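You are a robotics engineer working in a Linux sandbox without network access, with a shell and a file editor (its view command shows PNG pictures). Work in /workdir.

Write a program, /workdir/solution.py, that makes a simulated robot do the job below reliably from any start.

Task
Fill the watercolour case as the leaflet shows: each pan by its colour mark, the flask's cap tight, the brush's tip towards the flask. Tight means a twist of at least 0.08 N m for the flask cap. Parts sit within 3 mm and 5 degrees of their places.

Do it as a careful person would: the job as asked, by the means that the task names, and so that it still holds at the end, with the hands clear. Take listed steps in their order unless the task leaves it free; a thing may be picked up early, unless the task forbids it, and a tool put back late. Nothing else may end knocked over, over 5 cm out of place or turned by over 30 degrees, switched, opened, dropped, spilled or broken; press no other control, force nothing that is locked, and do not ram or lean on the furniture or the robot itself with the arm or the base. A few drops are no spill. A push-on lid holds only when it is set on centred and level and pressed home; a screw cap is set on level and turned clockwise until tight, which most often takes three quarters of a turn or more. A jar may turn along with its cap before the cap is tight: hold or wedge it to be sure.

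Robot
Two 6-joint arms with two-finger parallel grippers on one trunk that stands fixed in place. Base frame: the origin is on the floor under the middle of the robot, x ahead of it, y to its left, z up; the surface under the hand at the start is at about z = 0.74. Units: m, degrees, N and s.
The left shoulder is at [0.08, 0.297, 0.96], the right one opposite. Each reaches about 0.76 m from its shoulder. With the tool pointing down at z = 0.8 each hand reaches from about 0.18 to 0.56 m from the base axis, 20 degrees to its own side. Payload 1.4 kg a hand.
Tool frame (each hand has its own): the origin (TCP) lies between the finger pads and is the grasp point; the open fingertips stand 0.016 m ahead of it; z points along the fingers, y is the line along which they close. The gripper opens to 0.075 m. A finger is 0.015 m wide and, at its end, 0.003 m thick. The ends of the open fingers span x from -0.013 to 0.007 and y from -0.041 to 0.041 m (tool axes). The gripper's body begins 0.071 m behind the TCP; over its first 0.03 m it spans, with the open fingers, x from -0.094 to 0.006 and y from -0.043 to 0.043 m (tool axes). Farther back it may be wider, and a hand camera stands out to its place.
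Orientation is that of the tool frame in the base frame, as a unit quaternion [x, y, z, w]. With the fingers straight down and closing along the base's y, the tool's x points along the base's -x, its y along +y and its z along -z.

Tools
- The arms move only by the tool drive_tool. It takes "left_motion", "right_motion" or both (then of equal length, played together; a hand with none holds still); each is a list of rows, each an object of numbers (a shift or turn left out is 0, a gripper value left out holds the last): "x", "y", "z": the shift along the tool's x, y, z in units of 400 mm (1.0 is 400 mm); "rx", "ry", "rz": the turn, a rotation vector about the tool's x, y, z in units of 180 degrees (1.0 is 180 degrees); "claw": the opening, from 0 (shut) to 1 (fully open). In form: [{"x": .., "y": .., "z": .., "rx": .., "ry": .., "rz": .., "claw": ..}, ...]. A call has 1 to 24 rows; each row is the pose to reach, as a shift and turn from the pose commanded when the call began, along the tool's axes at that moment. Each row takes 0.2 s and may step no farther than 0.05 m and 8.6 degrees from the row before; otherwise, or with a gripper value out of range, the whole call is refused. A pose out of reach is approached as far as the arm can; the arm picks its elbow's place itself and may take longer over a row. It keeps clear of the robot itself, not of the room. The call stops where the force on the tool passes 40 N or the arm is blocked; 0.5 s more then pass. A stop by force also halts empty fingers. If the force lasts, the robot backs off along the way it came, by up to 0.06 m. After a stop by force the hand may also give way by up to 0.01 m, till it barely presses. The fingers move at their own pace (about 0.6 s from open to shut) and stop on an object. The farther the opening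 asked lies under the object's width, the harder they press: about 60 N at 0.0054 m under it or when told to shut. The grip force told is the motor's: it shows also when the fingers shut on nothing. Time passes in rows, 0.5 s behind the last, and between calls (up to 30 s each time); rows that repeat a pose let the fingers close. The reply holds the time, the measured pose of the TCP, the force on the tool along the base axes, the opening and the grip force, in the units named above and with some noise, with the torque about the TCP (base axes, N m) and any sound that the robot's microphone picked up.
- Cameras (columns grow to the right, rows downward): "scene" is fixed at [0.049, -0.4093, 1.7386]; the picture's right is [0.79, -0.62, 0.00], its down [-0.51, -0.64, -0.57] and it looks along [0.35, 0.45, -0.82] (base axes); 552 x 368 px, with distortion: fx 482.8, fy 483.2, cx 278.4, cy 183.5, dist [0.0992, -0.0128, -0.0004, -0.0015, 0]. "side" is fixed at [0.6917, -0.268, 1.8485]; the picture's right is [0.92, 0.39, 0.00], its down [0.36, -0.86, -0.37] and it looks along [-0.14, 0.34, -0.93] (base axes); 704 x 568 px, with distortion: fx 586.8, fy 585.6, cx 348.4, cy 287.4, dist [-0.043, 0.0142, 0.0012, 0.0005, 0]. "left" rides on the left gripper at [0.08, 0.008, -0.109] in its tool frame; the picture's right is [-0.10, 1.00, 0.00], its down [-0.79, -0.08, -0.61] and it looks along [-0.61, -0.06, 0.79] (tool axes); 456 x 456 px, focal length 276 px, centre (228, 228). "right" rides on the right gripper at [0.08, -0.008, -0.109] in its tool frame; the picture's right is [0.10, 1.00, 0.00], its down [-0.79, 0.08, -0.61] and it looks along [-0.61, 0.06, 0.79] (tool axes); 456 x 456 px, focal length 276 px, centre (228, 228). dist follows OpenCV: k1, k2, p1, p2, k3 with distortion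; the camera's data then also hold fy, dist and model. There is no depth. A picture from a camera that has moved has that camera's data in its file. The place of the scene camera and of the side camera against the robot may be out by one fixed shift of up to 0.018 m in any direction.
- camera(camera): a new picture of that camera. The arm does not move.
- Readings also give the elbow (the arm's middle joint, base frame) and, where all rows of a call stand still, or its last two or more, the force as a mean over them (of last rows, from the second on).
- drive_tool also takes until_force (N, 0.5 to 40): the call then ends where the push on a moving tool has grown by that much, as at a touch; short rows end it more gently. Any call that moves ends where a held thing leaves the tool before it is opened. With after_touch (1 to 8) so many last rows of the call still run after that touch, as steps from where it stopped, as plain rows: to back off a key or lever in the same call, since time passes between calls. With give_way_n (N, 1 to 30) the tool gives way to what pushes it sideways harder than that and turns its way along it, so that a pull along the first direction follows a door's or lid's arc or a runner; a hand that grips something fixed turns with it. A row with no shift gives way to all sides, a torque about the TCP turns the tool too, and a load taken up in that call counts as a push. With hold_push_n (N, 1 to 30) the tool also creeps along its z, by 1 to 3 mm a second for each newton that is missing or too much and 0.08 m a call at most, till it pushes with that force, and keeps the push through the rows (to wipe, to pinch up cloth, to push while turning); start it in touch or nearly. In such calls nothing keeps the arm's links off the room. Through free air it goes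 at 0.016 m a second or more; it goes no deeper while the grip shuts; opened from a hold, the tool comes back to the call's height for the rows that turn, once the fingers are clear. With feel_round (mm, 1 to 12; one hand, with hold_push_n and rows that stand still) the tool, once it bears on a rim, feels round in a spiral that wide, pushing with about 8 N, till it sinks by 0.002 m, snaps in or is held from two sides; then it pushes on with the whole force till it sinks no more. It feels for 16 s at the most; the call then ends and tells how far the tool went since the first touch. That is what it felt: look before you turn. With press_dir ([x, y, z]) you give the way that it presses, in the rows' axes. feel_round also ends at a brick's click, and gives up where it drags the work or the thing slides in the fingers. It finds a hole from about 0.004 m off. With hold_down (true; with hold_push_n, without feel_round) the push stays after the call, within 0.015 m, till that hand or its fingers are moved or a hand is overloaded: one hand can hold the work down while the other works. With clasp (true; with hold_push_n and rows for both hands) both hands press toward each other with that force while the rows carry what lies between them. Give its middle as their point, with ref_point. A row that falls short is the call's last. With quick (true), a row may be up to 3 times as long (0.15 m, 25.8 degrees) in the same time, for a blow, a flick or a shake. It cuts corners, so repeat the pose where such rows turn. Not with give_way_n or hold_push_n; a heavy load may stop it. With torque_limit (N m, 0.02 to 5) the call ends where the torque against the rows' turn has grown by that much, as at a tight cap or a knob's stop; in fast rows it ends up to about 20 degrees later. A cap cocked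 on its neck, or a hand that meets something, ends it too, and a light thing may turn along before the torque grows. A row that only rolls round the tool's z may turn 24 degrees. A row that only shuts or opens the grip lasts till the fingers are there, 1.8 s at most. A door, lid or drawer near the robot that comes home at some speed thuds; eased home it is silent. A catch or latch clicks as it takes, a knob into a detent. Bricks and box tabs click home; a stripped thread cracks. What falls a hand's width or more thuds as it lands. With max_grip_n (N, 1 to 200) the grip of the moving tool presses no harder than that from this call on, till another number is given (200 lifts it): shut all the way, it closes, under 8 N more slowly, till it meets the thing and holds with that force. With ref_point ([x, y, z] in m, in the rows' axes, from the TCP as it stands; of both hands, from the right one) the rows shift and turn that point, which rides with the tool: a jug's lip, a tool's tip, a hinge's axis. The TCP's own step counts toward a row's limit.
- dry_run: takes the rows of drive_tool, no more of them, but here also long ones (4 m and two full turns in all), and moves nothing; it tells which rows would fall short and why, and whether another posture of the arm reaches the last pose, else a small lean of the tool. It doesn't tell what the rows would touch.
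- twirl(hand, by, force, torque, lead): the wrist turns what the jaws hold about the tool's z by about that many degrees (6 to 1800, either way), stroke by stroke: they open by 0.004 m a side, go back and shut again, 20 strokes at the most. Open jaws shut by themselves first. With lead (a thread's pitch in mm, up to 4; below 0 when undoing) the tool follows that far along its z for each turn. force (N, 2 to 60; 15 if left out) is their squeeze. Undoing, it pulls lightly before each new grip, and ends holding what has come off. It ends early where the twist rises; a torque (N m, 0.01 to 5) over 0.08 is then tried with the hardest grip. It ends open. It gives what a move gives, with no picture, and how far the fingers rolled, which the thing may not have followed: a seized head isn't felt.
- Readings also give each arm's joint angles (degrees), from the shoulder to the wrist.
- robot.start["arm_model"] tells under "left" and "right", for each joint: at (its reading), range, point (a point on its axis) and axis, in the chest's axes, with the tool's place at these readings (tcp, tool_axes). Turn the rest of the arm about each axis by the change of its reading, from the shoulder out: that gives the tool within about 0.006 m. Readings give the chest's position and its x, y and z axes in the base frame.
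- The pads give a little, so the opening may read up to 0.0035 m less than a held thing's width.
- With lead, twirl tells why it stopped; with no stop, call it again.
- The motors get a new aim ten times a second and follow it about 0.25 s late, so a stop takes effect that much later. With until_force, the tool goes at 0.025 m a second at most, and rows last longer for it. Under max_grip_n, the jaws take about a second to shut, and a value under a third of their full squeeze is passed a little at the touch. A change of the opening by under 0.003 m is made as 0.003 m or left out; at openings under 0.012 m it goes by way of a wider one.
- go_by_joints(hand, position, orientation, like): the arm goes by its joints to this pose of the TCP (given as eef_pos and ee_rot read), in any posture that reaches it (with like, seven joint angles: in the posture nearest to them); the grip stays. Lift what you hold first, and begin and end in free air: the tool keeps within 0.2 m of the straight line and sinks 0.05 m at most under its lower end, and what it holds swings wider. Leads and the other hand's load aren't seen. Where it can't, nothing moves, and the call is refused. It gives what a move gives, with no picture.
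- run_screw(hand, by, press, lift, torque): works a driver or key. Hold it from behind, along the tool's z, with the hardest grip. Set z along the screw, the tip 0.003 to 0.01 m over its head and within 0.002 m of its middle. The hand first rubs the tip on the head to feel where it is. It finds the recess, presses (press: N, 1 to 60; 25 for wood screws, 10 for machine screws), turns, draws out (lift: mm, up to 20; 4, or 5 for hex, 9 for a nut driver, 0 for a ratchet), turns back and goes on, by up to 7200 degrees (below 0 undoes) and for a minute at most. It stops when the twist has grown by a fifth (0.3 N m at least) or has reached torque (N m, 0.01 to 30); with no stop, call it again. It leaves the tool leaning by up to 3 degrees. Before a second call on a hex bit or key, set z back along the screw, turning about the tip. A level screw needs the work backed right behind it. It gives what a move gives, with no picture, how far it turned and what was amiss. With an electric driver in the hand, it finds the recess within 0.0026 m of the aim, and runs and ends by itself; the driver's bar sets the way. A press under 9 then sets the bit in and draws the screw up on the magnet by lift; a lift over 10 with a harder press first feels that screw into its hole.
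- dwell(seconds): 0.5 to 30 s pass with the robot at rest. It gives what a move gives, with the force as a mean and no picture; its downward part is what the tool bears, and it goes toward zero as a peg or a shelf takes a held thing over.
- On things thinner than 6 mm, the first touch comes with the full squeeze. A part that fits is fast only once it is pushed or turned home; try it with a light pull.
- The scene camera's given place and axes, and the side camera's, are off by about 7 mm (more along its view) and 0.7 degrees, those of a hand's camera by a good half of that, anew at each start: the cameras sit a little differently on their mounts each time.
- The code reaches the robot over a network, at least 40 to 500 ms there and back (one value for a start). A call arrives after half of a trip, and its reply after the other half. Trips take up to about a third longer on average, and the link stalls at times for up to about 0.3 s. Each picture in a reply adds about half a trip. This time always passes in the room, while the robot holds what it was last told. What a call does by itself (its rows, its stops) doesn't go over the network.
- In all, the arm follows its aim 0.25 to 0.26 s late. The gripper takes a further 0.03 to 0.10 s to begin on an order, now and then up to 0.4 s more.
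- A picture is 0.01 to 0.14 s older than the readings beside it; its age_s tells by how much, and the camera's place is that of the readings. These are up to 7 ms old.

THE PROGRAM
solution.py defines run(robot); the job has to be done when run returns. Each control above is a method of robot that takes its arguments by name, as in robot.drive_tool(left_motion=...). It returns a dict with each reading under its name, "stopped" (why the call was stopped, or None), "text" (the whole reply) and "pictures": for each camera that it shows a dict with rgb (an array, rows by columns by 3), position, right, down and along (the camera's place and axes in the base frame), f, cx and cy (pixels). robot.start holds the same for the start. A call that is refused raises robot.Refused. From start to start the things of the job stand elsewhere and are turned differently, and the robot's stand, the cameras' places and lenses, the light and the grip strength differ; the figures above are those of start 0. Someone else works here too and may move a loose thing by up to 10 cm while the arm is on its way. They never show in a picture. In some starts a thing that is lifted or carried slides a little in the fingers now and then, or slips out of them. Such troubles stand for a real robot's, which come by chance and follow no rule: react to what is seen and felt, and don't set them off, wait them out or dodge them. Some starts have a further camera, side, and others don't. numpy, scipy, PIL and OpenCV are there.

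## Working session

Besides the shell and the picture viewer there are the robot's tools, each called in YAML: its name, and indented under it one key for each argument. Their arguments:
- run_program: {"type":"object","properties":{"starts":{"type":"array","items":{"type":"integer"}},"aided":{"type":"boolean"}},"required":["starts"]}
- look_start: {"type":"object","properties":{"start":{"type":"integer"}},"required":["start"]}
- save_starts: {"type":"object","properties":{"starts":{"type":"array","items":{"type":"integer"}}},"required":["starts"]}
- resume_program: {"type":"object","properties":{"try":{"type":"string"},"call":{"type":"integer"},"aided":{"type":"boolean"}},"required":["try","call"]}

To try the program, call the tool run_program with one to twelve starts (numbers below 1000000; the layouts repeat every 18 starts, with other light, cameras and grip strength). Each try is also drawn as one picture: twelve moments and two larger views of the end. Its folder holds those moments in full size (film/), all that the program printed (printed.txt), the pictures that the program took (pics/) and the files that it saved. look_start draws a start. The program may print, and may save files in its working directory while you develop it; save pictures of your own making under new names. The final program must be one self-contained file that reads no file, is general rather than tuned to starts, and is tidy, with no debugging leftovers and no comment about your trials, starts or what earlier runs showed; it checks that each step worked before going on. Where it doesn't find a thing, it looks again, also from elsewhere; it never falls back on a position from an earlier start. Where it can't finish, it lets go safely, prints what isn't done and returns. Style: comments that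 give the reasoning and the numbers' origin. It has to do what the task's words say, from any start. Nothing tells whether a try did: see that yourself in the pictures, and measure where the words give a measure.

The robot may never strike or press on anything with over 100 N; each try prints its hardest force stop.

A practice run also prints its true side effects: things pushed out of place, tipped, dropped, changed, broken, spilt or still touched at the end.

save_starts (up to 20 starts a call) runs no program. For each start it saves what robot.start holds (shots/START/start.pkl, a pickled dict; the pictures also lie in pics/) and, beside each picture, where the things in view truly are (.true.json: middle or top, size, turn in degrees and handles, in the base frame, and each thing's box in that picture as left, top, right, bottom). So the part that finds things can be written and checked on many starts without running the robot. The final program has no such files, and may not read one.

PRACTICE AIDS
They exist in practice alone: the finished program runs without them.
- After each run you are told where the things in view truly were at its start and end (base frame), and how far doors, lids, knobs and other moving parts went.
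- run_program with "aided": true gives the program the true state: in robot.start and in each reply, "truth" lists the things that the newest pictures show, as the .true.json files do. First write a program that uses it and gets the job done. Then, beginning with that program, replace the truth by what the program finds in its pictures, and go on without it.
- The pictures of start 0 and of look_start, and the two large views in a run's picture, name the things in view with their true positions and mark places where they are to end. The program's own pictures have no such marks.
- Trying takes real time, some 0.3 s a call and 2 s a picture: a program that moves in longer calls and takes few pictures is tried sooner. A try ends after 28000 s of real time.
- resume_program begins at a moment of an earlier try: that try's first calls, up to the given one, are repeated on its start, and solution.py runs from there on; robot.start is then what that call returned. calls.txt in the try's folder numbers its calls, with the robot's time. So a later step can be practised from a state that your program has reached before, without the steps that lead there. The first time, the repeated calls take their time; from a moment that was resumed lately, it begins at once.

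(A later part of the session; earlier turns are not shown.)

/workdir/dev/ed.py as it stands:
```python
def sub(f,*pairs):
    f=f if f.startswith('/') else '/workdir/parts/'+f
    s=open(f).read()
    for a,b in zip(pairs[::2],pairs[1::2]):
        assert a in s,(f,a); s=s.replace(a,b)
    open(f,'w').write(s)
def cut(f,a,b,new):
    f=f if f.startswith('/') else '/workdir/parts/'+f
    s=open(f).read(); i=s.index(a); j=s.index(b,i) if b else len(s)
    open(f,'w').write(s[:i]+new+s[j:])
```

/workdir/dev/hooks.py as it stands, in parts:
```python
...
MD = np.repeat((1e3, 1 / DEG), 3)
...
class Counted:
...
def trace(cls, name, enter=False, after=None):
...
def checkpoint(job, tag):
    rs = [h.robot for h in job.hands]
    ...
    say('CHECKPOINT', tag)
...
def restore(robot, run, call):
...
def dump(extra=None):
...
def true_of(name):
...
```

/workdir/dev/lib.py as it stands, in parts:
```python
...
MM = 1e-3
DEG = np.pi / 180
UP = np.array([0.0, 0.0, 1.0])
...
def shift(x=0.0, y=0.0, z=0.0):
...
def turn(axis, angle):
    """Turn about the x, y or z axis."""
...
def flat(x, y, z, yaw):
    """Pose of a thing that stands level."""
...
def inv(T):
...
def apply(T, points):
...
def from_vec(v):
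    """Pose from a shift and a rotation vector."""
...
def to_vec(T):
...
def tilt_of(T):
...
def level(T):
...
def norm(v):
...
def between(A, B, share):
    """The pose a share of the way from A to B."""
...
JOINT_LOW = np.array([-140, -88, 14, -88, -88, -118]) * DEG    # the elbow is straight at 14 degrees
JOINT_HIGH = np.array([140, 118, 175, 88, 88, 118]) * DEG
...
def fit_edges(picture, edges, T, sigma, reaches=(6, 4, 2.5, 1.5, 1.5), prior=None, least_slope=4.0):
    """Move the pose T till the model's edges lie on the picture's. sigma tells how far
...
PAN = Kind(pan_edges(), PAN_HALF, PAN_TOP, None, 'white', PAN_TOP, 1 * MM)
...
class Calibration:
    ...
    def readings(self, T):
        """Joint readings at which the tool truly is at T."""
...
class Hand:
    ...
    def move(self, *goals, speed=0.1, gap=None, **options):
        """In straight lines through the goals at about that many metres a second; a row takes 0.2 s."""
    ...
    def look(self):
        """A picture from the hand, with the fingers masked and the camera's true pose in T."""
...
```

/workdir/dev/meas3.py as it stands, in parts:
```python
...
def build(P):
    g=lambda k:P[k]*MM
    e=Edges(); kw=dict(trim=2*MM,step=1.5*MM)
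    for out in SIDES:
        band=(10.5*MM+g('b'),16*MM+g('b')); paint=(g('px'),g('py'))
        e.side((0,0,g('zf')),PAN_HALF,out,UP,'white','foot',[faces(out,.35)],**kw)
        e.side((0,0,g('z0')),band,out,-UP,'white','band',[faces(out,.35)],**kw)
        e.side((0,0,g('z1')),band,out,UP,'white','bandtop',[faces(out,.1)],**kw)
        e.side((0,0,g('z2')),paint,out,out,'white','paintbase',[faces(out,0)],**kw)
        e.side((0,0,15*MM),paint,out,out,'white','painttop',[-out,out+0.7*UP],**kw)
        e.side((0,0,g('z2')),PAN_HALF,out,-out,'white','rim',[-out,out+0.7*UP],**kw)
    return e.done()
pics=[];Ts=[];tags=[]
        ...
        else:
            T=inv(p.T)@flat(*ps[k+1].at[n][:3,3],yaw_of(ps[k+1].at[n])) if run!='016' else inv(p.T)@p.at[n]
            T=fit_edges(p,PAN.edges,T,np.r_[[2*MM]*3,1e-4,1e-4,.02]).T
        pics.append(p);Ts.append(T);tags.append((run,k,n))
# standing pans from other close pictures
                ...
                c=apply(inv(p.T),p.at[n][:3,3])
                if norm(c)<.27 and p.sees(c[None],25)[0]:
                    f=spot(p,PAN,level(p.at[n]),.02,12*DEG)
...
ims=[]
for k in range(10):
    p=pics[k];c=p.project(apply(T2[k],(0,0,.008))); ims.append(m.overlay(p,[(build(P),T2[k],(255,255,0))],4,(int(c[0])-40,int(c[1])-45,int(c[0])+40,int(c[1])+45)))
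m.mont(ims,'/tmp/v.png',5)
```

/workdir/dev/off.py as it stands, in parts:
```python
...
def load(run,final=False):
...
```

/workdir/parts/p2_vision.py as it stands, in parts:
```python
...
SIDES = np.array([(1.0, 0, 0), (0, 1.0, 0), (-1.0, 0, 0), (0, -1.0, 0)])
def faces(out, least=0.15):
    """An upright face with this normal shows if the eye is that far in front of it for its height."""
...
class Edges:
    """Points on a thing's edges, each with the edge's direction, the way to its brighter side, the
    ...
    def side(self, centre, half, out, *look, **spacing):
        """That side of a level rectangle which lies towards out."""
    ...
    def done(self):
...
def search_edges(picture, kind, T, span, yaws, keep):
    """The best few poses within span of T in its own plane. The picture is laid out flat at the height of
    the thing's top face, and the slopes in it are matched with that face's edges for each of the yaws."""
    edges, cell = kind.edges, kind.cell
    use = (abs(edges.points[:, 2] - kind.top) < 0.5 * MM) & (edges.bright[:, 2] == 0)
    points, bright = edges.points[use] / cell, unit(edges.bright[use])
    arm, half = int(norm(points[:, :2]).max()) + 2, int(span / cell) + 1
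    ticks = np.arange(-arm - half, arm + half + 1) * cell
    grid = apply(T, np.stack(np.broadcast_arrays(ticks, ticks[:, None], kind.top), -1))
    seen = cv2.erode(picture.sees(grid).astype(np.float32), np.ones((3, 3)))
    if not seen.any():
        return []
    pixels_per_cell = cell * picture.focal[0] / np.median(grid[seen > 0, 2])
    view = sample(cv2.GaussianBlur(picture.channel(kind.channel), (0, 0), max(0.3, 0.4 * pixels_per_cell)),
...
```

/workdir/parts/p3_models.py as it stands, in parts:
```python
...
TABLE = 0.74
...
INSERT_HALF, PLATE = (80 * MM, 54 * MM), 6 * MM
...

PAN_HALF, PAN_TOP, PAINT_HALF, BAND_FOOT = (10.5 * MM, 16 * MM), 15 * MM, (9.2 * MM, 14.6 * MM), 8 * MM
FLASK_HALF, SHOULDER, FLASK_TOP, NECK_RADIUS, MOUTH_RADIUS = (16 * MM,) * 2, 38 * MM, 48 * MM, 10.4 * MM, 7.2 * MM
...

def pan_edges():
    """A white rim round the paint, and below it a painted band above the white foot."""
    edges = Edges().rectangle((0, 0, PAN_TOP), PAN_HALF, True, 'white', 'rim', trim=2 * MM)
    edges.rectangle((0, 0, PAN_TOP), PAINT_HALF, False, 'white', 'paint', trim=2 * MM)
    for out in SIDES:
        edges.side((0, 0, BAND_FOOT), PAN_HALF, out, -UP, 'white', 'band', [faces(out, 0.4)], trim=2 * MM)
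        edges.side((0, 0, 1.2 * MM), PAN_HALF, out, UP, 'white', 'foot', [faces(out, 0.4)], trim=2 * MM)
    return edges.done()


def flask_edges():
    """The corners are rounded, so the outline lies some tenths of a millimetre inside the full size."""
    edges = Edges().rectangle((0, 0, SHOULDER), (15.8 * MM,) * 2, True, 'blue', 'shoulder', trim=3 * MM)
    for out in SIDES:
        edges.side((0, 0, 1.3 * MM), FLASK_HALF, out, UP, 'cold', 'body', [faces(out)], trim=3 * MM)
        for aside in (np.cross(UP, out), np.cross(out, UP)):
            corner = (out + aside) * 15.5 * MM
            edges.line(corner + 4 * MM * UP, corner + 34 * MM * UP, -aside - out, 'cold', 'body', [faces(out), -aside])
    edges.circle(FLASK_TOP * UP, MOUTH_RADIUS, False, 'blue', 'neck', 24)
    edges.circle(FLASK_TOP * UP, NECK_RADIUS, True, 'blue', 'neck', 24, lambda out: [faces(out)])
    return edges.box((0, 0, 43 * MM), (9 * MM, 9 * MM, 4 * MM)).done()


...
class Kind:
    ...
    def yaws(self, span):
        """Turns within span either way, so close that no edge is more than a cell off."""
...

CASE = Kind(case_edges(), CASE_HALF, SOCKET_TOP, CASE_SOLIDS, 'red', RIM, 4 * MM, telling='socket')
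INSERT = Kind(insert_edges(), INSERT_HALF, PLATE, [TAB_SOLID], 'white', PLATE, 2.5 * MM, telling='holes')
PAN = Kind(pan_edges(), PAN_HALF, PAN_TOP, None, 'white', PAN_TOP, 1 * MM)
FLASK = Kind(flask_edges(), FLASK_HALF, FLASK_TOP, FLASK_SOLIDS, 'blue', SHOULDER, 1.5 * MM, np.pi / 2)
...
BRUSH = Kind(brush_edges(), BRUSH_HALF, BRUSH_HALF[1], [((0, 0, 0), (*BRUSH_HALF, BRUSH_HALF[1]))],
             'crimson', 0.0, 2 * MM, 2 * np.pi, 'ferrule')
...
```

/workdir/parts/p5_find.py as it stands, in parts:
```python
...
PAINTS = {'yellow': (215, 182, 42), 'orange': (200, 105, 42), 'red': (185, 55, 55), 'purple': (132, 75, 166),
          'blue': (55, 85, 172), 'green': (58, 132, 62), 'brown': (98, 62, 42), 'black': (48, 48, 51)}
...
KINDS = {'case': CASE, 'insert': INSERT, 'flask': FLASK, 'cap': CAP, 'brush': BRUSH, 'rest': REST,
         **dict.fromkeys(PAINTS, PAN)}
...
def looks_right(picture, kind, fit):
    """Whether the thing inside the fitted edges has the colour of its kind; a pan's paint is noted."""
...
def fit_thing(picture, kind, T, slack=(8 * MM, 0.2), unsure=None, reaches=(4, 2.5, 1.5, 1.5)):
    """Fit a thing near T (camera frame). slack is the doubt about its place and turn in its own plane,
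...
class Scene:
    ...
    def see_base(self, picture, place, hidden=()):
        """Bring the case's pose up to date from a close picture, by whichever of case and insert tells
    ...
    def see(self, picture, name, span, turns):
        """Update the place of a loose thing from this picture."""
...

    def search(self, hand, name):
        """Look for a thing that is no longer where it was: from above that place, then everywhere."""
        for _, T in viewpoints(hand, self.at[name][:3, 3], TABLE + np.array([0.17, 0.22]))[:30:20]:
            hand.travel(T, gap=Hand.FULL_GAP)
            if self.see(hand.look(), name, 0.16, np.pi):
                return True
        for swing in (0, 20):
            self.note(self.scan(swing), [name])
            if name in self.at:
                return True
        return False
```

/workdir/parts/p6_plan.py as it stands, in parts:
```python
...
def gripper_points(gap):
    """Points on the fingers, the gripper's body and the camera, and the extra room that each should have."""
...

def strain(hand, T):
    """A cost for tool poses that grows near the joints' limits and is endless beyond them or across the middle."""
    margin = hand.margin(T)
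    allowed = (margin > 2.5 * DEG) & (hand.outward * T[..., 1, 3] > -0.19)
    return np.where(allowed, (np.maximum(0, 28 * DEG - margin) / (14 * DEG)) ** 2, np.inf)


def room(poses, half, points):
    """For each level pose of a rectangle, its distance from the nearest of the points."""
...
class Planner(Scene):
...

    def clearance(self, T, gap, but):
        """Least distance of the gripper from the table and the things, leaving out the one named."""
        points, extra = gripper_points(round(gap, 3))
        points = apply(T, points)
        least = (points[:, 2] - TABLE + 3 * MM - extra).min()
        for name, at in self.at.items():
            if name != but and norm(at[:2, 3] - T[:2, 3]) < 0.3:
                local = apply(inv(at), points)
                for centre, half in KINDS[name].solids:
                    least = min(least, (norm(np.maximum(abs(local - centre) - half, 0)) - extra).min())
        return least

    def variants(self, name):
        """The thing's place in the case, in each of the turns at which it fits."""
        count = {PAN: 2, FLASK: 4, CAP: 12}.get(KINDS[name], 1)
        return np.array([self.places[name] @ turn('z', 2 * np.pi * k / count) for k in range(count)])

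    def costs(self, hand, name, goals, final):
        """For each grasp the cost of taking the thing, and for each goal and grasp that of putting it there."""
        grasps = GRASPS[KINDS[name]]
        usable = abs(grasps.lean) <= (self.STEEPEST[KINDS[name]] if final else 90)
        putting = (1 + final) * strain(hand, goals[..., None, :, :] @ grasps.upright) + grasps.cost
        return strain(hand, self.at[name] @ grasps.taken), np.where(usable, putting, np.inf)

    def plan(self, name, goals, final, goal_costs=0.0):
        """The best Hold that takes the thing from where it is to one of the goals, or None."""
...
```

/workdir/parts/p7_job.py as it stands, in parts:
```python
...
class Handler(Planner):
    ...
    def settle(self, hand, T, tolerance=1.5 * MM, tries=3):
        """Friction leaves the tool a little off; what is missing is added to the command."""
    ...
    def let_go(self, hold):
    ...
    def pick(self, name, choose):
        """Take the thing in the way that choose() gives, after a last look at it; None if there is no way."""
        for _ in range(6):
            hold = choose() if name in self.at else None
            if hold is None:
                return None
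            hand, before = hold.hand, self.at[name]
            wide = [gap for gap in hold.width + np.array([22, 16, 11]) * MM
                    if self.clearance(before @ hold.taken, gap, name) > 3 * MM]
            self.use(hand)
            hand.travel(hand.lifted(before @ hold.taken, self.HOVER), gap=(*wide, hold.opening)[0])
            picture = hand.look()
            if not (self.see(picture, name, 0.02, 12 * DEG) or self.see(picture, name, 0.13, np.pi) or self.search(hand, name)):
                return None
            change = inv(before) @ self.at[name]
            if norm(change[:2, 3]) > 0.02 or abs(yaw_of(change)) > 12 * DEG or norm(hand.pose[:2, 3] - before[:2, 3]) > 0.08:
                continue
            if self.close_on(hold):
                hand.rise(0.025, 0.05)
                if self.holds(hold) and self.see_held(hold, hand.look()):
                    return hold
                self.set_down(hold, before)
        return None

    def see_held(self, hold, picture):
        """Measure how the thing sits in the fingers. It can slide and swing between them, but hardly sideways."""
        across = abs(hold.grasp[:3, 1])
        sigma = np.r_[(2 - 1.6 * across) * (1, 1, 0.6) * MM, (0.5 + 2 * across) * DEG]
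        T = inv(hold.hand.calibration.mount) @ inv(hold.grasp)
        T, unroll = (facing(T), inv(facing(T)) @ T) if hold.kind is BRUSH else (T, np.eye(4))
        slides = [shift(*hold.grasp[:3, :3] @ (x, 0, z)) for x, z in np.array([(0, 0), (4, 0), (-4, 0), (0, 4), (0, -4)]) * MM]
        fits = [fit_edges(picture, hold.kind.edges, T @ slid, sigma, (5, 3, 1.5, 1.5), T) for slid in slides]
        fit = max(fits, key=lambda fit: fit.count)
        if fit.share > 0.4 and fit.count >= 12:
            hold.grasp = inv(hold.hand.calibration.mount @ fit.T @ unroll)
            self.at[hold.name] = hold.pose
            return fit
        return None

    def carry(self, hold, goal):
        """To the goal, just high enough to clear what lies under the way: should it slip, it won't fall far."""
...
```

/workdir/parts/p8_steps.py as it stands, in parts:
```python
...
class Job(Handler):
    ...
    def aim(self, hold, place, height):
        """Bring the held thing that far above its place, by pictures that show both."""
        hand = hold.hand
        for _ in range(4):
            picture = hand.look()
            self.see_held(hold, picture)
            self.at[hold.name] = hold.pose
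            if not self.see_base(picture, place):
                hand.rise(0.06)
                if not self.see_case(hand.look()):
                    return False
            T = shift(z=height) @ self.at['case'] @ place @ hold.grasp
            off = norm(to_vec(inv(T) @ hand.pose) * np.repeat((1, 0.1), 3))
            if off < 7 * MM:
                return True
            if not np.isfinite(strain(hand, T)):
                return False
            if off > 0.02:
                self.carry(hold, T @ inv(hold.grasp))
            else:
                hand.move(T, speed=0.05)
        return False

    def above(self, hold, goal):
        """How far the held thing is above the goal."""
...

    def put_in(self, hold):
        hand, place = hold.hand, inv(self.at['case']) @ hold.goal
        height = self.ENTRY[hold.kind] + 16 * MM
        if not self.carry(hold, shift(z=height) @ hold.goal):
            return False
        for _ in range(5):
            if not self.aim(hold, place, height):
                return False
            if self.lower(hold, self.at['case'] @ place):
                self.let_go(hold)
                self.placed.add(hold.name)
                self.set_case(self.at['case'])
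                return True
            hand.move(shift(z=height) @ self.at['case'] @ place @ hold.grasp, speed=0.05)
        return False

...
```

View /tmp/v.png

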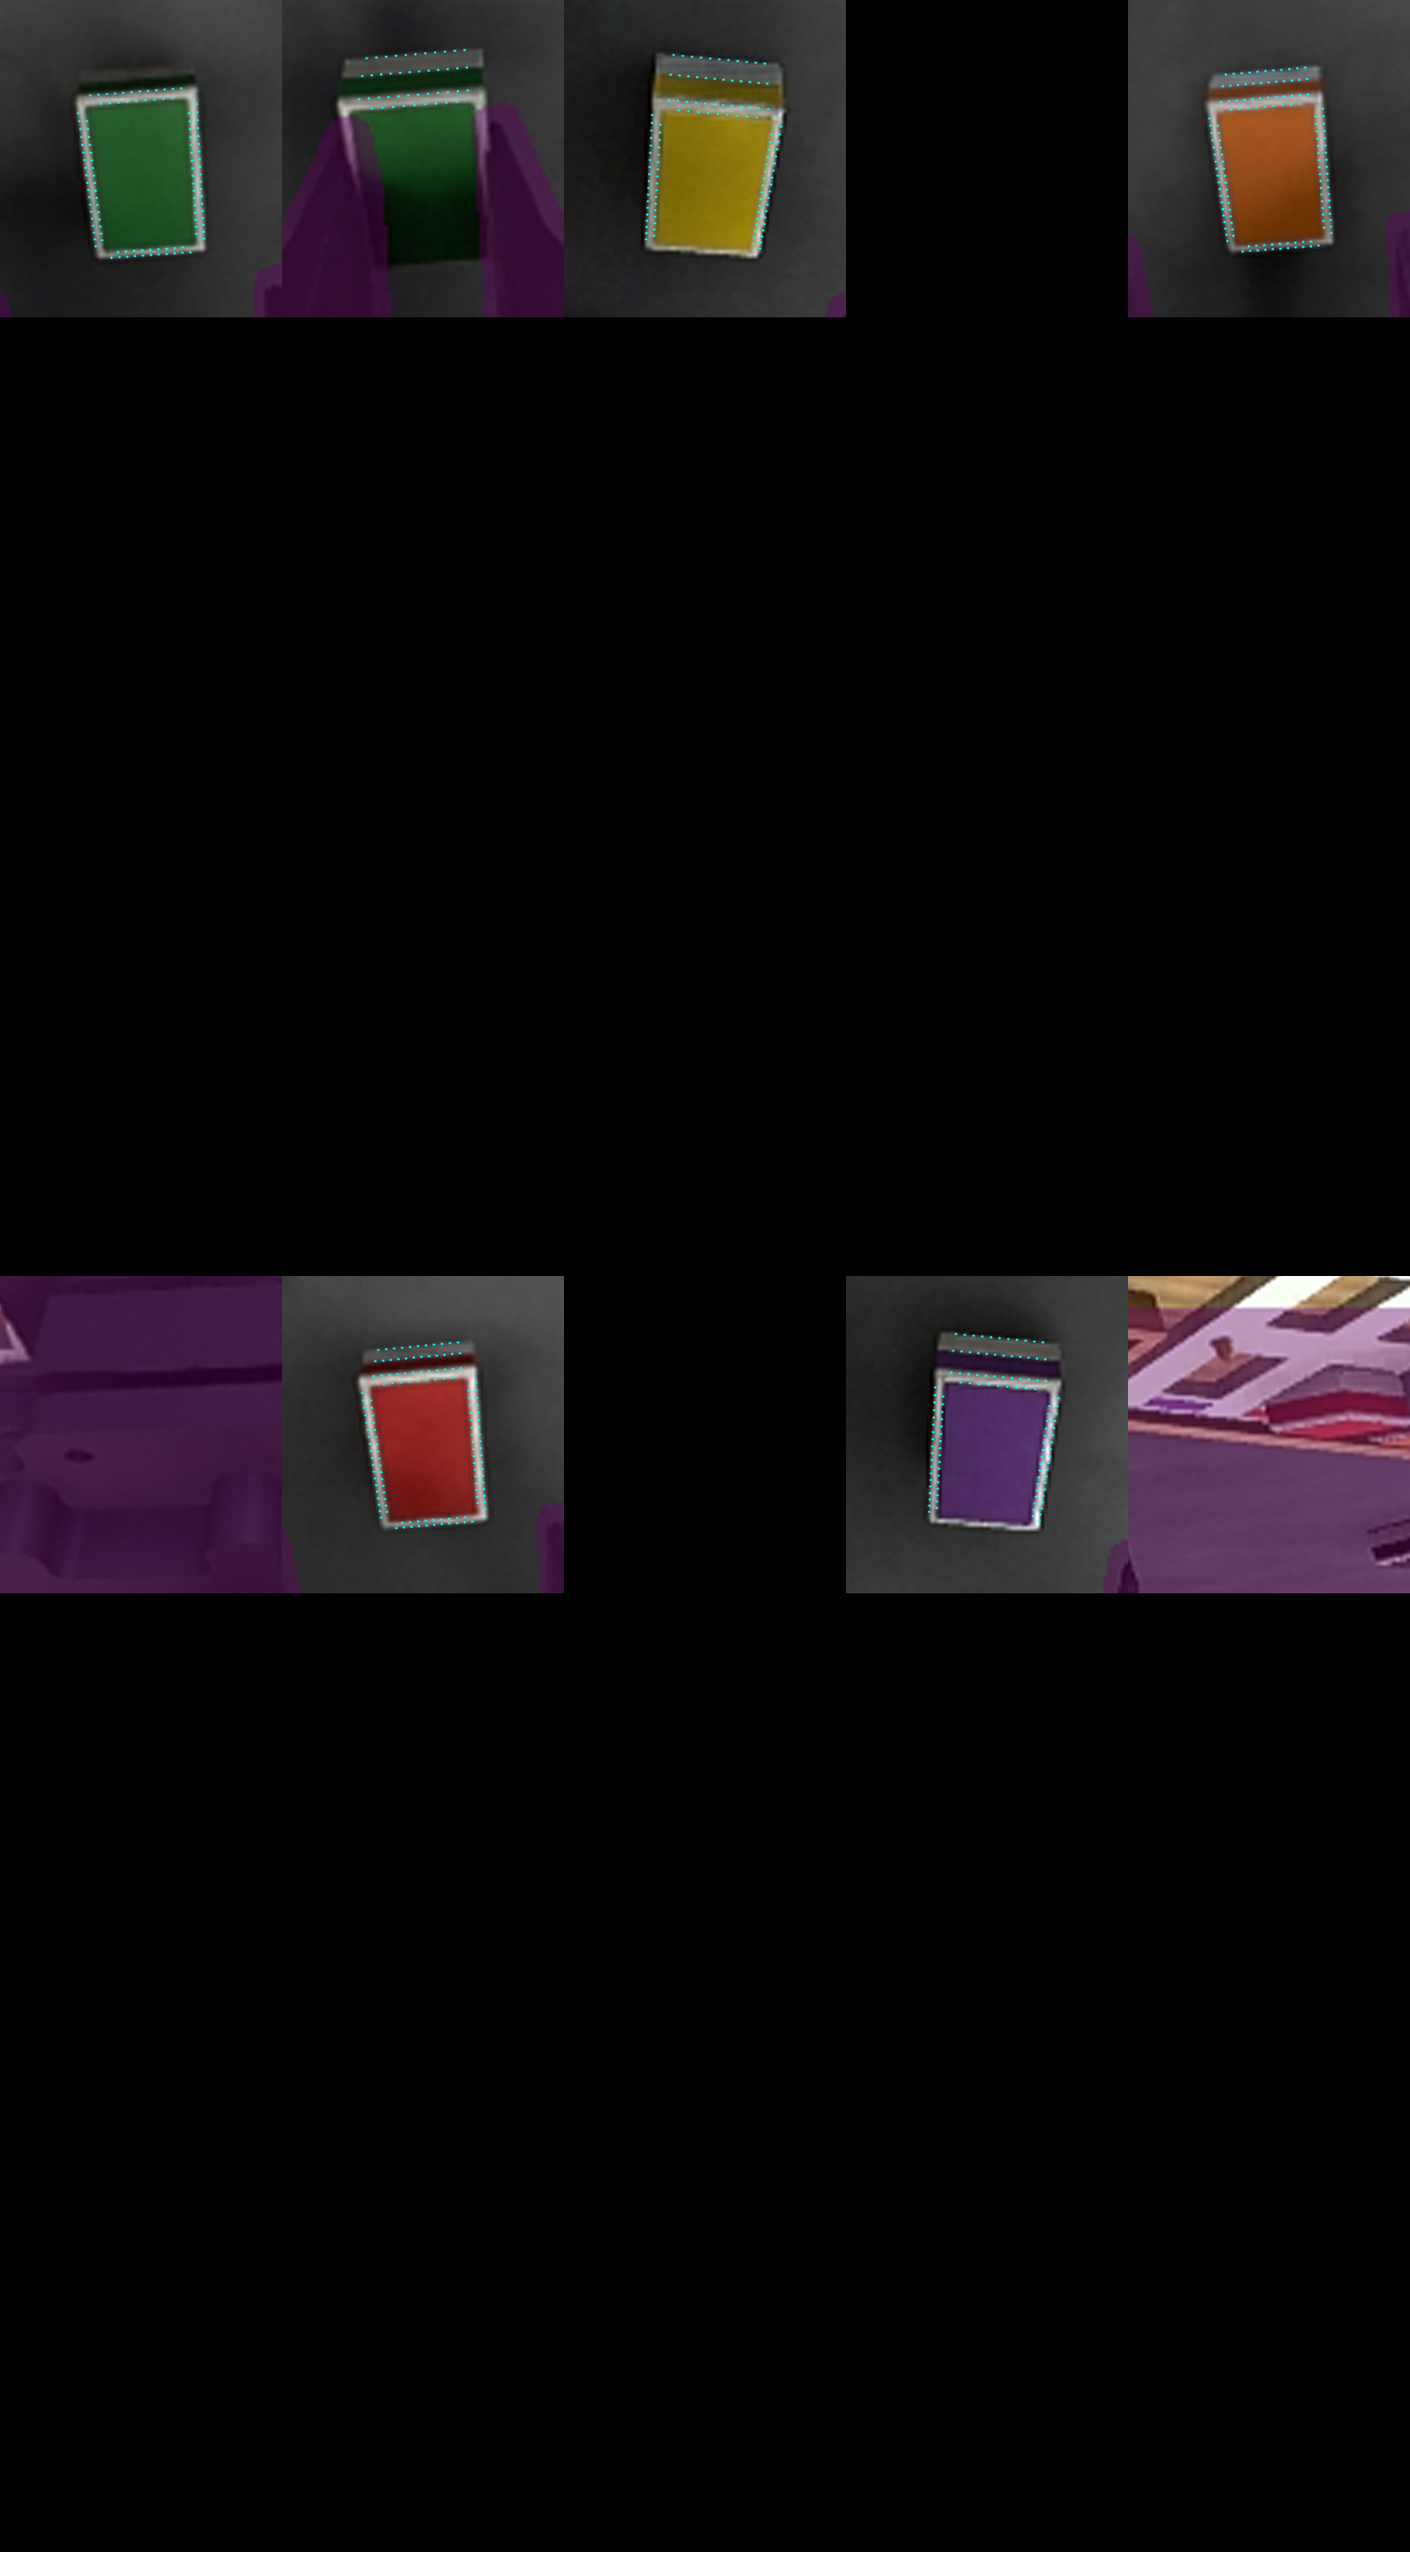

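```bash
cd /workdir/dev && python - <<'EOF'
s=open('meas3.py').read()
a=s.index("            T=inv(p.T)@flat(*ps[k+1]"); b=s.index("        pics.append(p);Ts.append(T);tags")
s=s[:a]+"""            T=inv(p.T)@shift(z=.0235)@W
            T=max((fit_edges(p,PAN.edges,T@shift(y=d*MM),np.r_[[1*MM]*3,1e-4,1e-4,.02],(4,2,1.5)) for d in (-4,-2,0,2,4)),key=lambda f:f.count).T
"""+s[b:]
s=s.replace("if norm(c)<.27","if norm(c)<.0").replace("'painttop',[-out,out+0.7*UP]","'painttop',[-out,out+0.5*UP]")
s=s.replace("int(c[0])-40,int(c[1])-45,int(c[0])+40,int(c[1])+45","int(c[0])-32,int(c[1])-45,int(c[0])+32,int(c[1])+45").replace("for k in range(10)","for k in (1,3,5,7,9)")
open('meas3.py','w').write(s)
EOF
python meas3.py; python - <<'EOF'
import sys; sys.path.insert(0,'/workdir/dev')
from off import *
ps,_=load('017'); p=ps[6]
print(p.raw[170:212,222:232].mean(1).astype(int).T)
ps,_=load('018'); p=ps[5]
print(p.raw[168:212,222:232].mean(1).astype(int).T)
EOF
```

```text
10
{'b': '0.05±0.09', 'px': '9.10±0.03', 'py': '14.38±0.08', 'zf': '0.90±0.38', 'z0': '7.08±0.37', 'z1': '13.08±0.36', 'z2': '13.80±0.32'} rms 0.11432609989518693
('016', 32, 'green') [-0.04 -0.39  0.92] 0.741549085337283 [-0.01  0.15  1.02]
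('016', 33, 'green') [-0.08 -0.52  0.85] 24.555381017204013 [-0.   -0.58  1.89]
('017', 5, 'yellow') [-0.04  0.59  0.81] -0.24845828548416193 [-0.04  0.18  1.47]
('017', 6, 'yellow') [-0.02  0.7   0.71] 20.097799776252828 [-0.56 -3.21 -2.73]
('017', 12, 'orange') [0.05 0.43 0.9 ] -0.03771729384015998 [0.03 0.04 1.24]
('017', 13, 'orange') [0.06 0.54 0.84] 23.79734300274231 [-0.    0.24  0.99]
('018', 0, 'red') [-0.05 -0.42  0.91] -0.7868871733336391 [0.08 0.46 0.4 ]
('018', 1, 'red') [-0.06 -0.52  0.85] 23.524415914915267 [ 0.    0.45 -0.  ]
('018', 4, 'purple') [ 0.03 -0.54  0.84] -1.6479055882991815 [ 0.08 -0.36  1.43]
('018', 5, 'purple') [ 0.04 -0.66  0.75] 21.62888714157748 [ 0.   -0.25  1.11]
[[ 37  37  99 112 113 109 112 111 112 117 115 103 107 110 111 111 110 108 104 128 116 160 115 112 125 106  92  91  90  89  87  88  87  86  86  83  81  78  77  74  70  61]
 [ 36  36  98 112 113 108 111 111 111 114 106  88  88  91  92  92  91  89  88 117 110 156 108 100 107  87  73  74  73  72  70  72  70  69  70  67  65  63  62  60  55  49]
 [ 36  35  96 110 110 105 109 109 108 105  80  36  16  11  11  10  11  16  31  85  98 148  94  67  51  21   7   9   9   8   7   8   7   7   8   6   7   6   7   8   7   4]]
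[[ 46  46  45  44  44  44  44  43  43  91 106 103 104 101 104 109 110  48  47  53  53  52  52  47  60 116 148 137 110  64  58  39  42  41  40  38  38  38  38  38  37  36  36  34]
 [ 44  45  43  42  43  43  42  41  39  86  98  96  97  93  96 100  96  28  22  24  23  22  22  20  39 102 138 128  99  48  36  16  18  17  16  16  16  16  16  15  15  14  15  14]
 [ 43  43  42  41  42  43  42  39  36  77  87  83  84  80  83  90  97  45  52  58  58  58  57  51  56 101 126 116  97  60  60  45  49  48  46  44  44  44  43  43  41  41  41  38]]
```

View /tmp/v.png

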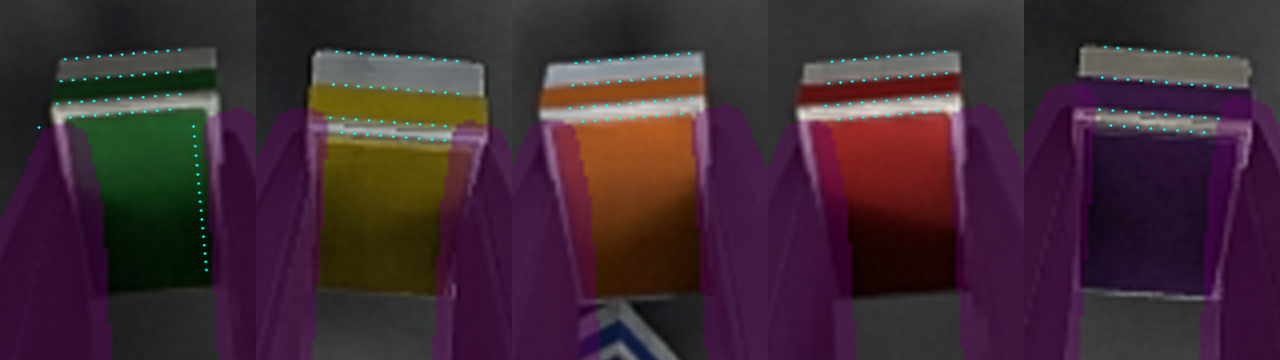

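```bash
cd /workdir/dev && python - <<'EOF'
from ed import *
sub('p3_models.py',"PAN_HALF, PAN_TOP, PAINT_HALF, BAND_FOOT = (10.5 * MM, 16 * MM), 15 * MM, (9.2 * MM, 14.6 * MM), 8 * MM",
"PAN_HALF, PAN_RIM, PAN_TOP, PAINT_HALF = (10.5 * MM, 16 * MM), 14 * MM, 15 * MM, (9.1 * MM, 14.5 * MM)\nBAND_HALF, BAND_FOOT, BAND_TOP = (10.6 * MM, 16.1 * MM), 7.2 * MM, 13.2 * MM",
"RIM, 4 * MM, telling","RIM, 4 * MM, telling")
cut('p3_models.py','def pan_edges','def flask_edges','''def pan_edges():
    """The paint stands 1 mm proud of a white rim; below that a painted band runs round the white body."""
    edges, spacing = Edges(), dict(trim=2 * MM, step=2.5 * MM)
    for out in SIDES:
        edges.side((0, 0, PAN_RIM), PAINT_HALF, out, out, 'white', 'paint', [out], **spacing)
        edges.side((0, 0, BAND_TOP), BAND_HALF, out, UP - out, 'white', 'rim', [out], **spacing)
        edges.side((0, 0, PAN_TOP), PAINT_HALF, out, out, 'white', 'paint', [-out, out + 0.8 * UP], **spacing)
        edges.side((0, 0, PAN_RIM), PAN_HALF, out, -out, 'white', 'rim', [-out, out + 0.8 * UP], **spacing)
        edges.side((0, 0, BAND_FOOT), BAND_HALF, out, -UP, 'white', 'band', [faces(out, 0.35)], **spacing)
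        edges.side((0, 0, 1 * MM), PAN_HALF, out, UP, 'white', 'foot', [faces(out, 0.35)], **spacing)
    return edges.done()


''')
sub('p2_vision.py',"""    use = (abs(edges.points[:, 2] - kind.top) < 0.5 * MM) & (edges.bright[:, 2] == 0)
""","""    use = (abs(edges.points[:, 2] - kind.top) < 0.5 * MM) & (edges.bright[:, 2] == 0)
""")
sub('p3_models.py',"None, 'white', PAN_TOP, 1 * MM)","None, 'white', PAN_RIM, 1 * MM)")
sub('p6_plan.py','''    """A cost for tool poses that grows near the joints' limits and is endless beyond them or across the middle."""
    margin = hand.margin(T)
    allowed = (margin > 2.5 * DEG) & (hand.outward * T[..., 1, 3] > -0.19)
    return np.where(allowed, (np.maximum(0, 28 * DEG - margin) / (14 * DEG)) ** 2, np.inf)
''','''    """A cost for tool poses that grows near the joints' limits and is endless beyond them or across the
    middle. The elbow's last 50 degrees give only 5 cm of reach, so they count for less."""
    q = hand.calibration.readings(T)
    margin = np.minimum((q - JOINT_LOW) * (1, 1, 0.55, 1, 1, 1), JOINT_HIGH - q).min(-1)
    allowed = (margin > least) & (hand.outward * T[..., 1, 3] > -0.19)
    return np.where(allowed, (np.maximum(0, 28 * DEG - margin) / (14 * DEG)) ** 2, np.inf)
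''',"def strain(hand, T):","def strain(hand, T, least=2.5 * DEG):",
"putting = (1 + final) * strain(hand, goals[..., None, :, :] @ grasps.upright) + grasps.cost",
"""above = shift(z=0.02) @ goals[..., None, :, :] @ grasps.upright
        putting = (2 * strain(hand, above, 10 * DEG) if final else strain(hand, above)) + grasps.cost""")
cut('p6_plan.py','    def clearance','    def variants','''    def distances(self, points, but):
        """How far each point is from the table and the things, leaving out the one named."""
        least = points[:, 2] - TABLE + 3 * MM
        for name, at in self.at.items():
            if name != but and norm(at[:2, 3] - points[0, :2]) < 0.3:
                local = apply(inv(at), points)
                for centre, half in KINDS[name].solids:
                    least = np.minimum(least, norm(np.maximum(abs(local - centre) - half, 0)))
        return least

    def clearance(self, T, gap, but):
        points, extra = gripper_points(round(gap, 3))
        return (self.distances(apply(T, points), but) - extra).min()

''')
sub('p5_find.py','''    def search(self, hand, name):''','''    def see_askew(self, picture, name, span=0.012):
        """Update the pose of a thing that may be tilted, or higher or lower than was thought."""
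        kind, near = KINDS[name], inv(picture.T) @ level(self.at[name])
        starts = [near] + search_edges(picture, kind, near, span, kind.yaws(10 * DEG), 2)
        tips = [np.eye(4)] + [turn(axis, s * np.arcsin(PLATE / 2 / kind.half[k])) for k, axis in enumerate('yx') for s in (1, -1)]
        top = shift(z=kind.top)
        fits = [fit_thing(picture, kind, T @ top @ tip @ inv(top), (3 * MM, 0.1), (3 * MM, 5 * DEG), (3, 2, 1.5, 1.5))
                for T in starts for tip in tips]
        fit = max(fits, key=lambda fit: fit.count * fit.share)
        if fit.share > 0.5 and fit.count >= 15 and looks_right(picture, kind, fit):
            self.at[name] = fit.world
            return fit
        return None

    def search(self, hand, name):''')
cut('p8_steps.py','    def put_in',None,'''    def tip_in(self, hold, goal):
        """A square foot has 0.5 mm of play, less than the arm can aim. So it is tilted till one corner is
        3 mm lower than the next, that corner is dipped in well clear of the walls and slid against them."""
        hand, kind, ways = hold.hand, hold.kind, []
        rim = shift(z=self.ENTRY[kind]) @ goal
        for sx, sy in itertools.product((1, -1), repeat=2):
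            corner = shift(*kind.half * (sx, sy))
            tilt = np.array([0, 0, 0, *(1.5 * MM / kind.half[::-1] * (-sy, sx)), 0])

            def held(out, depth, share):
                return rim @ corner @ shift(out * sx, out * sy, -depth) @ from_vec(share * tilt) @ inv(corner)

            way = [held(-2 * MM, -6 * MM, 1), held(-2 * MM, 4 * MM, 1), held(2.5 * MM, 4.5 * MM, 1),
                   held(1.5 * MM, self.ENTRY[kind] + 1.5 * MM, 0)]
            tools = np.array(way) @ hold.grasp
            gap = min(self.clearance(T, hold.width, hold.name) for T in (tools[1], between(tools[1], tools[2], 0.5)))
            if kind is PAN:
                gap = min(gap, self.distances(apply(way[0], kind.footprint), hold.name).min())
            ways.append((strain(hand, tools).max() + max(0, 4 * MM - gap) / MM, tools))
        tools = min(ways, key=lambda way: way[0])[1]
        hand.move(shift(z=8 * MM) @ tools[0], tools[0], speed=0.04)
        self.settle(hand, tools[0])
        hand.move(tools[1], speed=0.025)
        hand.move(tools[2], speed=0.012)
        hand.move(tools[3], speed=0.04)
        return self.above(hold, goal) < 2.5 * MM

    def check(self, hand, name):
        """Look whether the thing sits in its place, and note where it is."""
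        self.placed.discard(name)
        picture = hand.look()
        if not (self.see_base(picture, self.places[name]) and self.see_askew(picture, name)):
            return False
        off = inv(self.at['case'] @ self.places[name]) @ self.at[name]
        if norm(off[:2, 3]) < 2 * MM and abs(off[2, 3]) < 2 * MM and tilt_of(off) < 4 * DEG:
            self.placed.add(name)
        self.off = off
        return name in self.placed

    def put_in(self, hold):
        hand, place = hold.hand, inv(self.at['case']) @ hold.goal
        height = self.ENTRY[hold.kind] + 18 * MM
        if not self.carry(hold, shift(z=height) @ hold.goal):
            return False
        for _ in range(3):
            if not self.aim(hold, place, height):
                return False
            goal = self.at['case'] @ place
            if (self.tip_in if hold.kind in (PAN, FLASK) else self.lower)(hold, goal):
                break
            hand.move(shift(z=height) @ goal @ hold.grasp, speed=0.05)
        else:
            return False
        self.let_go(hold)
        self.at[hold.name] = goal
        return self.check(hand, hold.name)

    def install(self, name):
        hold = self.pick(name, lambda: self.plan(name, self.at['case'] @ self.variants(name), True))
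        return bool(hold) and self.put_in(hold)
''')
sub('p8_steps.py',"if not np.isfinite(strain(hand, T)):","if hand.margin(T) < 0.5 * DEG:")
sub('p7_job.py',"(0.5 + 2 * across) * DEG","(0.5 + across) * DEG",
"if not (self.see(picture, name, 0.02, 12 * DEG) or self.see(","""if not (self.see_askew(picture, name) if before[2, 3] > TABLE + 0.009 and KINDS[name] is not BRUSH else
                    self.see(picture, name, 0.02, 12 * DEG) or self.see(""")
EOF
cat >> hooks.py <<'EOF'
trace(Job, 'tip_in', after=lambda s, a, r: to_vec(inv(a[1]) @ a[0].pose) * MD)
trace(Job, 'check', after=lambda s, a, r: f"{to_vec(s.__dict__.pop('off', np.eye(4))) * MD} {true_of(a[1])}")
trace(Job, 'see_askew')
EOF
cat > x4.py <<'EOF'
def run(robot):
    robot = Counted(robot)
    try:
        job = restore(robot, '017', 156)
        for name in list(PAINTS):
            for k in range(3):
                if job.install(name): break
            else: break
            checkpoint(job, name)
    finally: dump()
EOF
sh build.sh x4.py; python t13.py | cut -c1-150
```

```text
yellow [('yel', 0.7, 4.2, 0.46), ('yel', 0.3, 4.8, 0.36)]
orange [('ora', 0.4, 3.4, 0.64), ('ora', 0.1, 3.3, 0.53), ('ora', 0.7, 3.4, 0.39), ('ora', 0.3, 3.4, 0.34)]
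red [('red', 0.2, 3.1, 0.61), ('red', 0.2, 3.1, 0.61), ('red', 0.5, 3.3, 0.33)]
purple [('pur', 1.2, 4.1, 0.6), ('pur', 0.3, 5.4, 0.35)]
blue [('blu', 0.3, 5.0, 0.62), ('blu', 0.2, 5.3, 0.54), ('blu', 0.2, 5.2, 0.42), ('blu', 0.4, 5.6, 0.21), ('blu', 0.4, 5.6, 0.2)]
green [('gre', 0.6, 5.4, 0.59), ('gre', 0.5, 4.9, 0.43), ('gre', 0.6, 5.5, 0.32)]
brown [('bro', 0.9, 3.0, 0.62), ('bro', 1.4, 3.2, 0.53), ('bro', 0.4, 2.8, 0.36)]
black [('bla', 0.8, 3.1, 0.64), ('bla', 0.6, 3.0, 0.52), ('bla', 0.5, 3.1, 0.37)]
none [('bro', 2.6, 3.2, 0.13), ('pur', 2.8, 4.0, 0.11), ('bro', 2.9, 3.3, 0.04), ('bla', 3.0, 4.3, -0.02), ('bro', 0.9, 2.7, -0.02)]
yellow [('yel', 0.9, 3.8, 0.63), ('yel', 2.9, 5.1, 0.39), ('yel', 3.5, 5.7, 0.26), ('yel', 2.9, 4.8, 0.15)]
orange [('ora', 2.0, 2.5, 0.61), ('ora', 2.5, 2.6, 0.59), ('bro', 3.2, 3.3, 0.41), ('ora', 1.7, 2.5, 0.35), ('bro', 2.8, 3.3, 0.21)]
red [('red', 0.4, 2.9, 0.56), ('red', 0.3, 2.9, 0.41), ('red', 1.0, 2.8, 0.34), ('red', 0.7, 2.8, 0.32), ('red', 0.6, 2.8, 0.24)]
purple [('pur', 0.5, 4.9, 0.37), ('pur', 0.6, 4.8, 0.34)]
blue [('blu', 0.9, 5.2, 0.6), ('blu', 0.8, 5.2, 0.48), ('blu', 0.4, 5.1, 0.42), ('blu', 0.8, 4.7, 0.4), ('blu', 0.8, 5.8, 0.33)]
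green [('gre', 0.6, 4.9, 0.51), ('gre', 0.4, 4.9, 0.46), ('gre', 0.4, 5.5, 0.35), ('gre', 0.6, 5.0, 0.25)]
brown [('bro', 0.5, 2.7, 0.44), ('bro', 0.4, 2.8, 0.39), ('bro', 0.4, 2.5, 0.23), ('bro', 0.6, 2.4, 0.1), ('bro', 0.8, 2.4, 0.04)]
black [('bla', 0.8, 3.2, 0.57), ('bla', 0.5, 3.1, 0.52), ('bla', 0.7, 3.2, 0.38), ('bla', 0.7, 3.1, 0.35), ('bla', 0.8, 3.2, 0.35), ('bla', 0.7, 3.1, 
none []
```

resume_program:
  try: "runs/017_start0"
  call: 156
  aided: true

```text
start 0: the program ran to its end; ended at 811 s after 318 calls; force stops 1, the hardest at 40 N; side effects: wc brown is still touched; picture: runs/019_start0/film.png
truly, at the start (base frame, m): watercolour case middle [0.559, 0.084, 0.752], turned -81.0 degrees; pan insert middle [0.685, 0.38, 0.751], turned -135.0 degrees; paint pan middle [0.43, -0.175, 0.747], turned -92.0 degrees; paint pan middle [0.343, 0.266, 0.747], turned -132.0 degrees; paint pan middle [0.479, 0.376, 0.747], turned 111.0 degrees; paint pan middle [0.485, -0.216, 0.747], turned 139.0 degrees; paint pan middle [0.38, 0.209, 0.747], turned 167.0 degrees; paint pan middle [0.415, -0.031, 0.747], turned 119.0 degrees; paint pan middle [0.399, -0.229, 0.747], turned 82.0 degrees; paint pan middle [0.449, 0.323, 0.747], turned 117.0 degrees; water flask middle [0.551, -0.118, 0.764], turned 71.0 degrees; wash brush middle [0.641, -0.135, 0.757], turned -53.0 degrees; flask cap middle [0.622, -0.259, 0.747], turned 102.0 degrees
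truly, at the end (base frame, m): watercolour case middle [0.448, -0.001, 0.752], turned -50.0 degrees; pan insert middle [0.443, 0.033, 0.763], turned -50.0 degrees; paint pan middle [0.428, 0.091, 0.759], turned -50.0 degrees; paint pan middle [0.451, 0.064, 0.759], turned -50.0 degrees; paint pan middle [0.474, 0.036, 0.759], turned 129.0 degrees; paint pan middle [0.497, 0.008, 0.759], turned 129.0 degrees; paint pan middle [0.389, 0.059, 0.759], turned 130.0 degrees; paint pan middle [0.412, 0.032, 0.759], turned 130.0 degrees; paint pan middle [0.461, -0.025, 0.783], turned -50.0 degrees; paint pan middle [0.459, -0.025, 0.759], turned 130.0 degrees; water flask middle [0.551, -0.118, 0.764], turned 71.0 degrees; wash brush middle [0.641, -0.135, 0.757], turned -53.0 degrees; flask cap middle [0.622, -0.259, 0.747], turned 102.0 degrees; brush rest middle [0.636, -0.128, 0.748], turned -53.0 degrees; leaflet middle [0.853, 0.01, 0.873], turned -97.0 degrees
/0.94 
 420    settle right (424.0,-1.0,45.6,31.3) = 1.5m [-0.3 -0.4 -1.4]
 423    close_on <black right w21 lean10 c0.2 gap28.1> = False 
 427    see_askew p54 black = fit74/0.90 
 431    settle left (420.7,5.3,32.7,-110.4) = 1.2m [-0.7 -0.8  0.4]
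 434    close_on <black left w21 lean0 c0.0 gap27.8> = False 
 436    see_askew p55 black = fit78/0.95 
 439    settle left (420.3,3.4,33.3,38.3) = 1.5m [-0.8 -0.4  1.2]
 440    close_on <black left w21 lean5 c0.1 gap20.0> = True 
 442    see_held <black left w21 lean5 c0.1 gap20.0> p56 = fit27/1.00 [-0.  -1.6 -0.4 -1.3  0.  -0. ]
 442  < pick = <black left w21 lean5 c0.1 gap20.0> 
 442  > put_in <black left w21 lean5 c0.1 gap20.0>
 443    carry <black left w21 lean5 c0.1 gap20.0> (414.8,1.1,35.7,-49.9) = True 
 444    see_held <black left w21 lean5 c0.1 gap20.0> p57 = fit27/1.00 [ 0.   0.1 -0.2 -0.2 -0.   0. ]
 444    see_base p57 (24.0,-7.0,-727.6,0.0) = False (404.6,24.0,-0.7,-49.9)true(448,-1,0,-50,t0)
 447    carry <black left w21 lean5 c0.1 gap20.0> (444.8,-24.2,36.4,-50.2) = True 
 448    see_held <black left w21 lean5 c0.1 gap20.0> p59 = fit27/1.00 [-0.   0.2 -0.3  0.  -0.1  0.1]
 448    see_base p59 (24.0,-7.0,-727.6,0.0) = True (434.7,-2.1,-1.4,-50.8)true(448,-1,0,-50,t0)
 448    aim <black left w21 lean5 c0.1 gap20.0> (24.0,-7.0,-727.6,0.0) 24.0m = True 
 452    settle left (441.1,-26.2,46.8,-49.0) = 2.9m [-0.7  0.4  2.8]
 455    tip_in <black left w21 lean5 c0.1 gap20.0> (444.4,-25.1,11.0,-50.8) = False [ 3.1  1.2 16.   0.3 -1.5 -0.2]
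 457    see_held <black left w21 lean5 c0.1 gap20.0> p60 = fit26/0.96 [ 0.   0.2 -0.3  0.   0.   0. ]
 457    see_base p60 (24.0,-7.0,-727.6,0.0) = True (435.4,-2.1,-1.7,-49.9)true(448,-1,0,-50,t0)
 457    aim <black left w21 lean5 c0.1 gap20.0> (24.0,-7.0,-727.6,0.0) 24.0m = True 
 461    settle left (442.4,-26.0,46.3,-47.9) = 3.4m [-0.6  0.6  3.3]
 464    tip_in <black left w21 lean5 c0.1 gap20.0> (445.6,-25.0,10.7,-49.9) = False [ 3.5  1.4 16.5  0.4 -1.6  0.1]
 466    see_held <black left w21 lean5 c0.1 gap20.0> p61 = fit27/1.00 [-0.   0.2 -0.3  0.  -0.   0. ]
 466    see_base p61 (24.0,-7.0,-727.6,0.0) = True (435.7,-2.7,-1.5,-49.9)true(448,-1,0,-50,t0)
 466    aim <black left w21 lean5 c0.1 gap20.0> (24.0,-7.0,-727.6,0.0) 24.0m = True 
 470    settle left (442.8,-26.5,46.2,-47.8) = 3.5m [ 0.1 -0.1  3.5]
 473    tip_in <black left w21 lean5 c0.1 gap20.0> (445.8,-25.5,10.9,-49.9) = False [ 4.4  1.7 16.5  0.5 -1.9 -0.1]
 474  < put_in = False 
 474 < install = False
```

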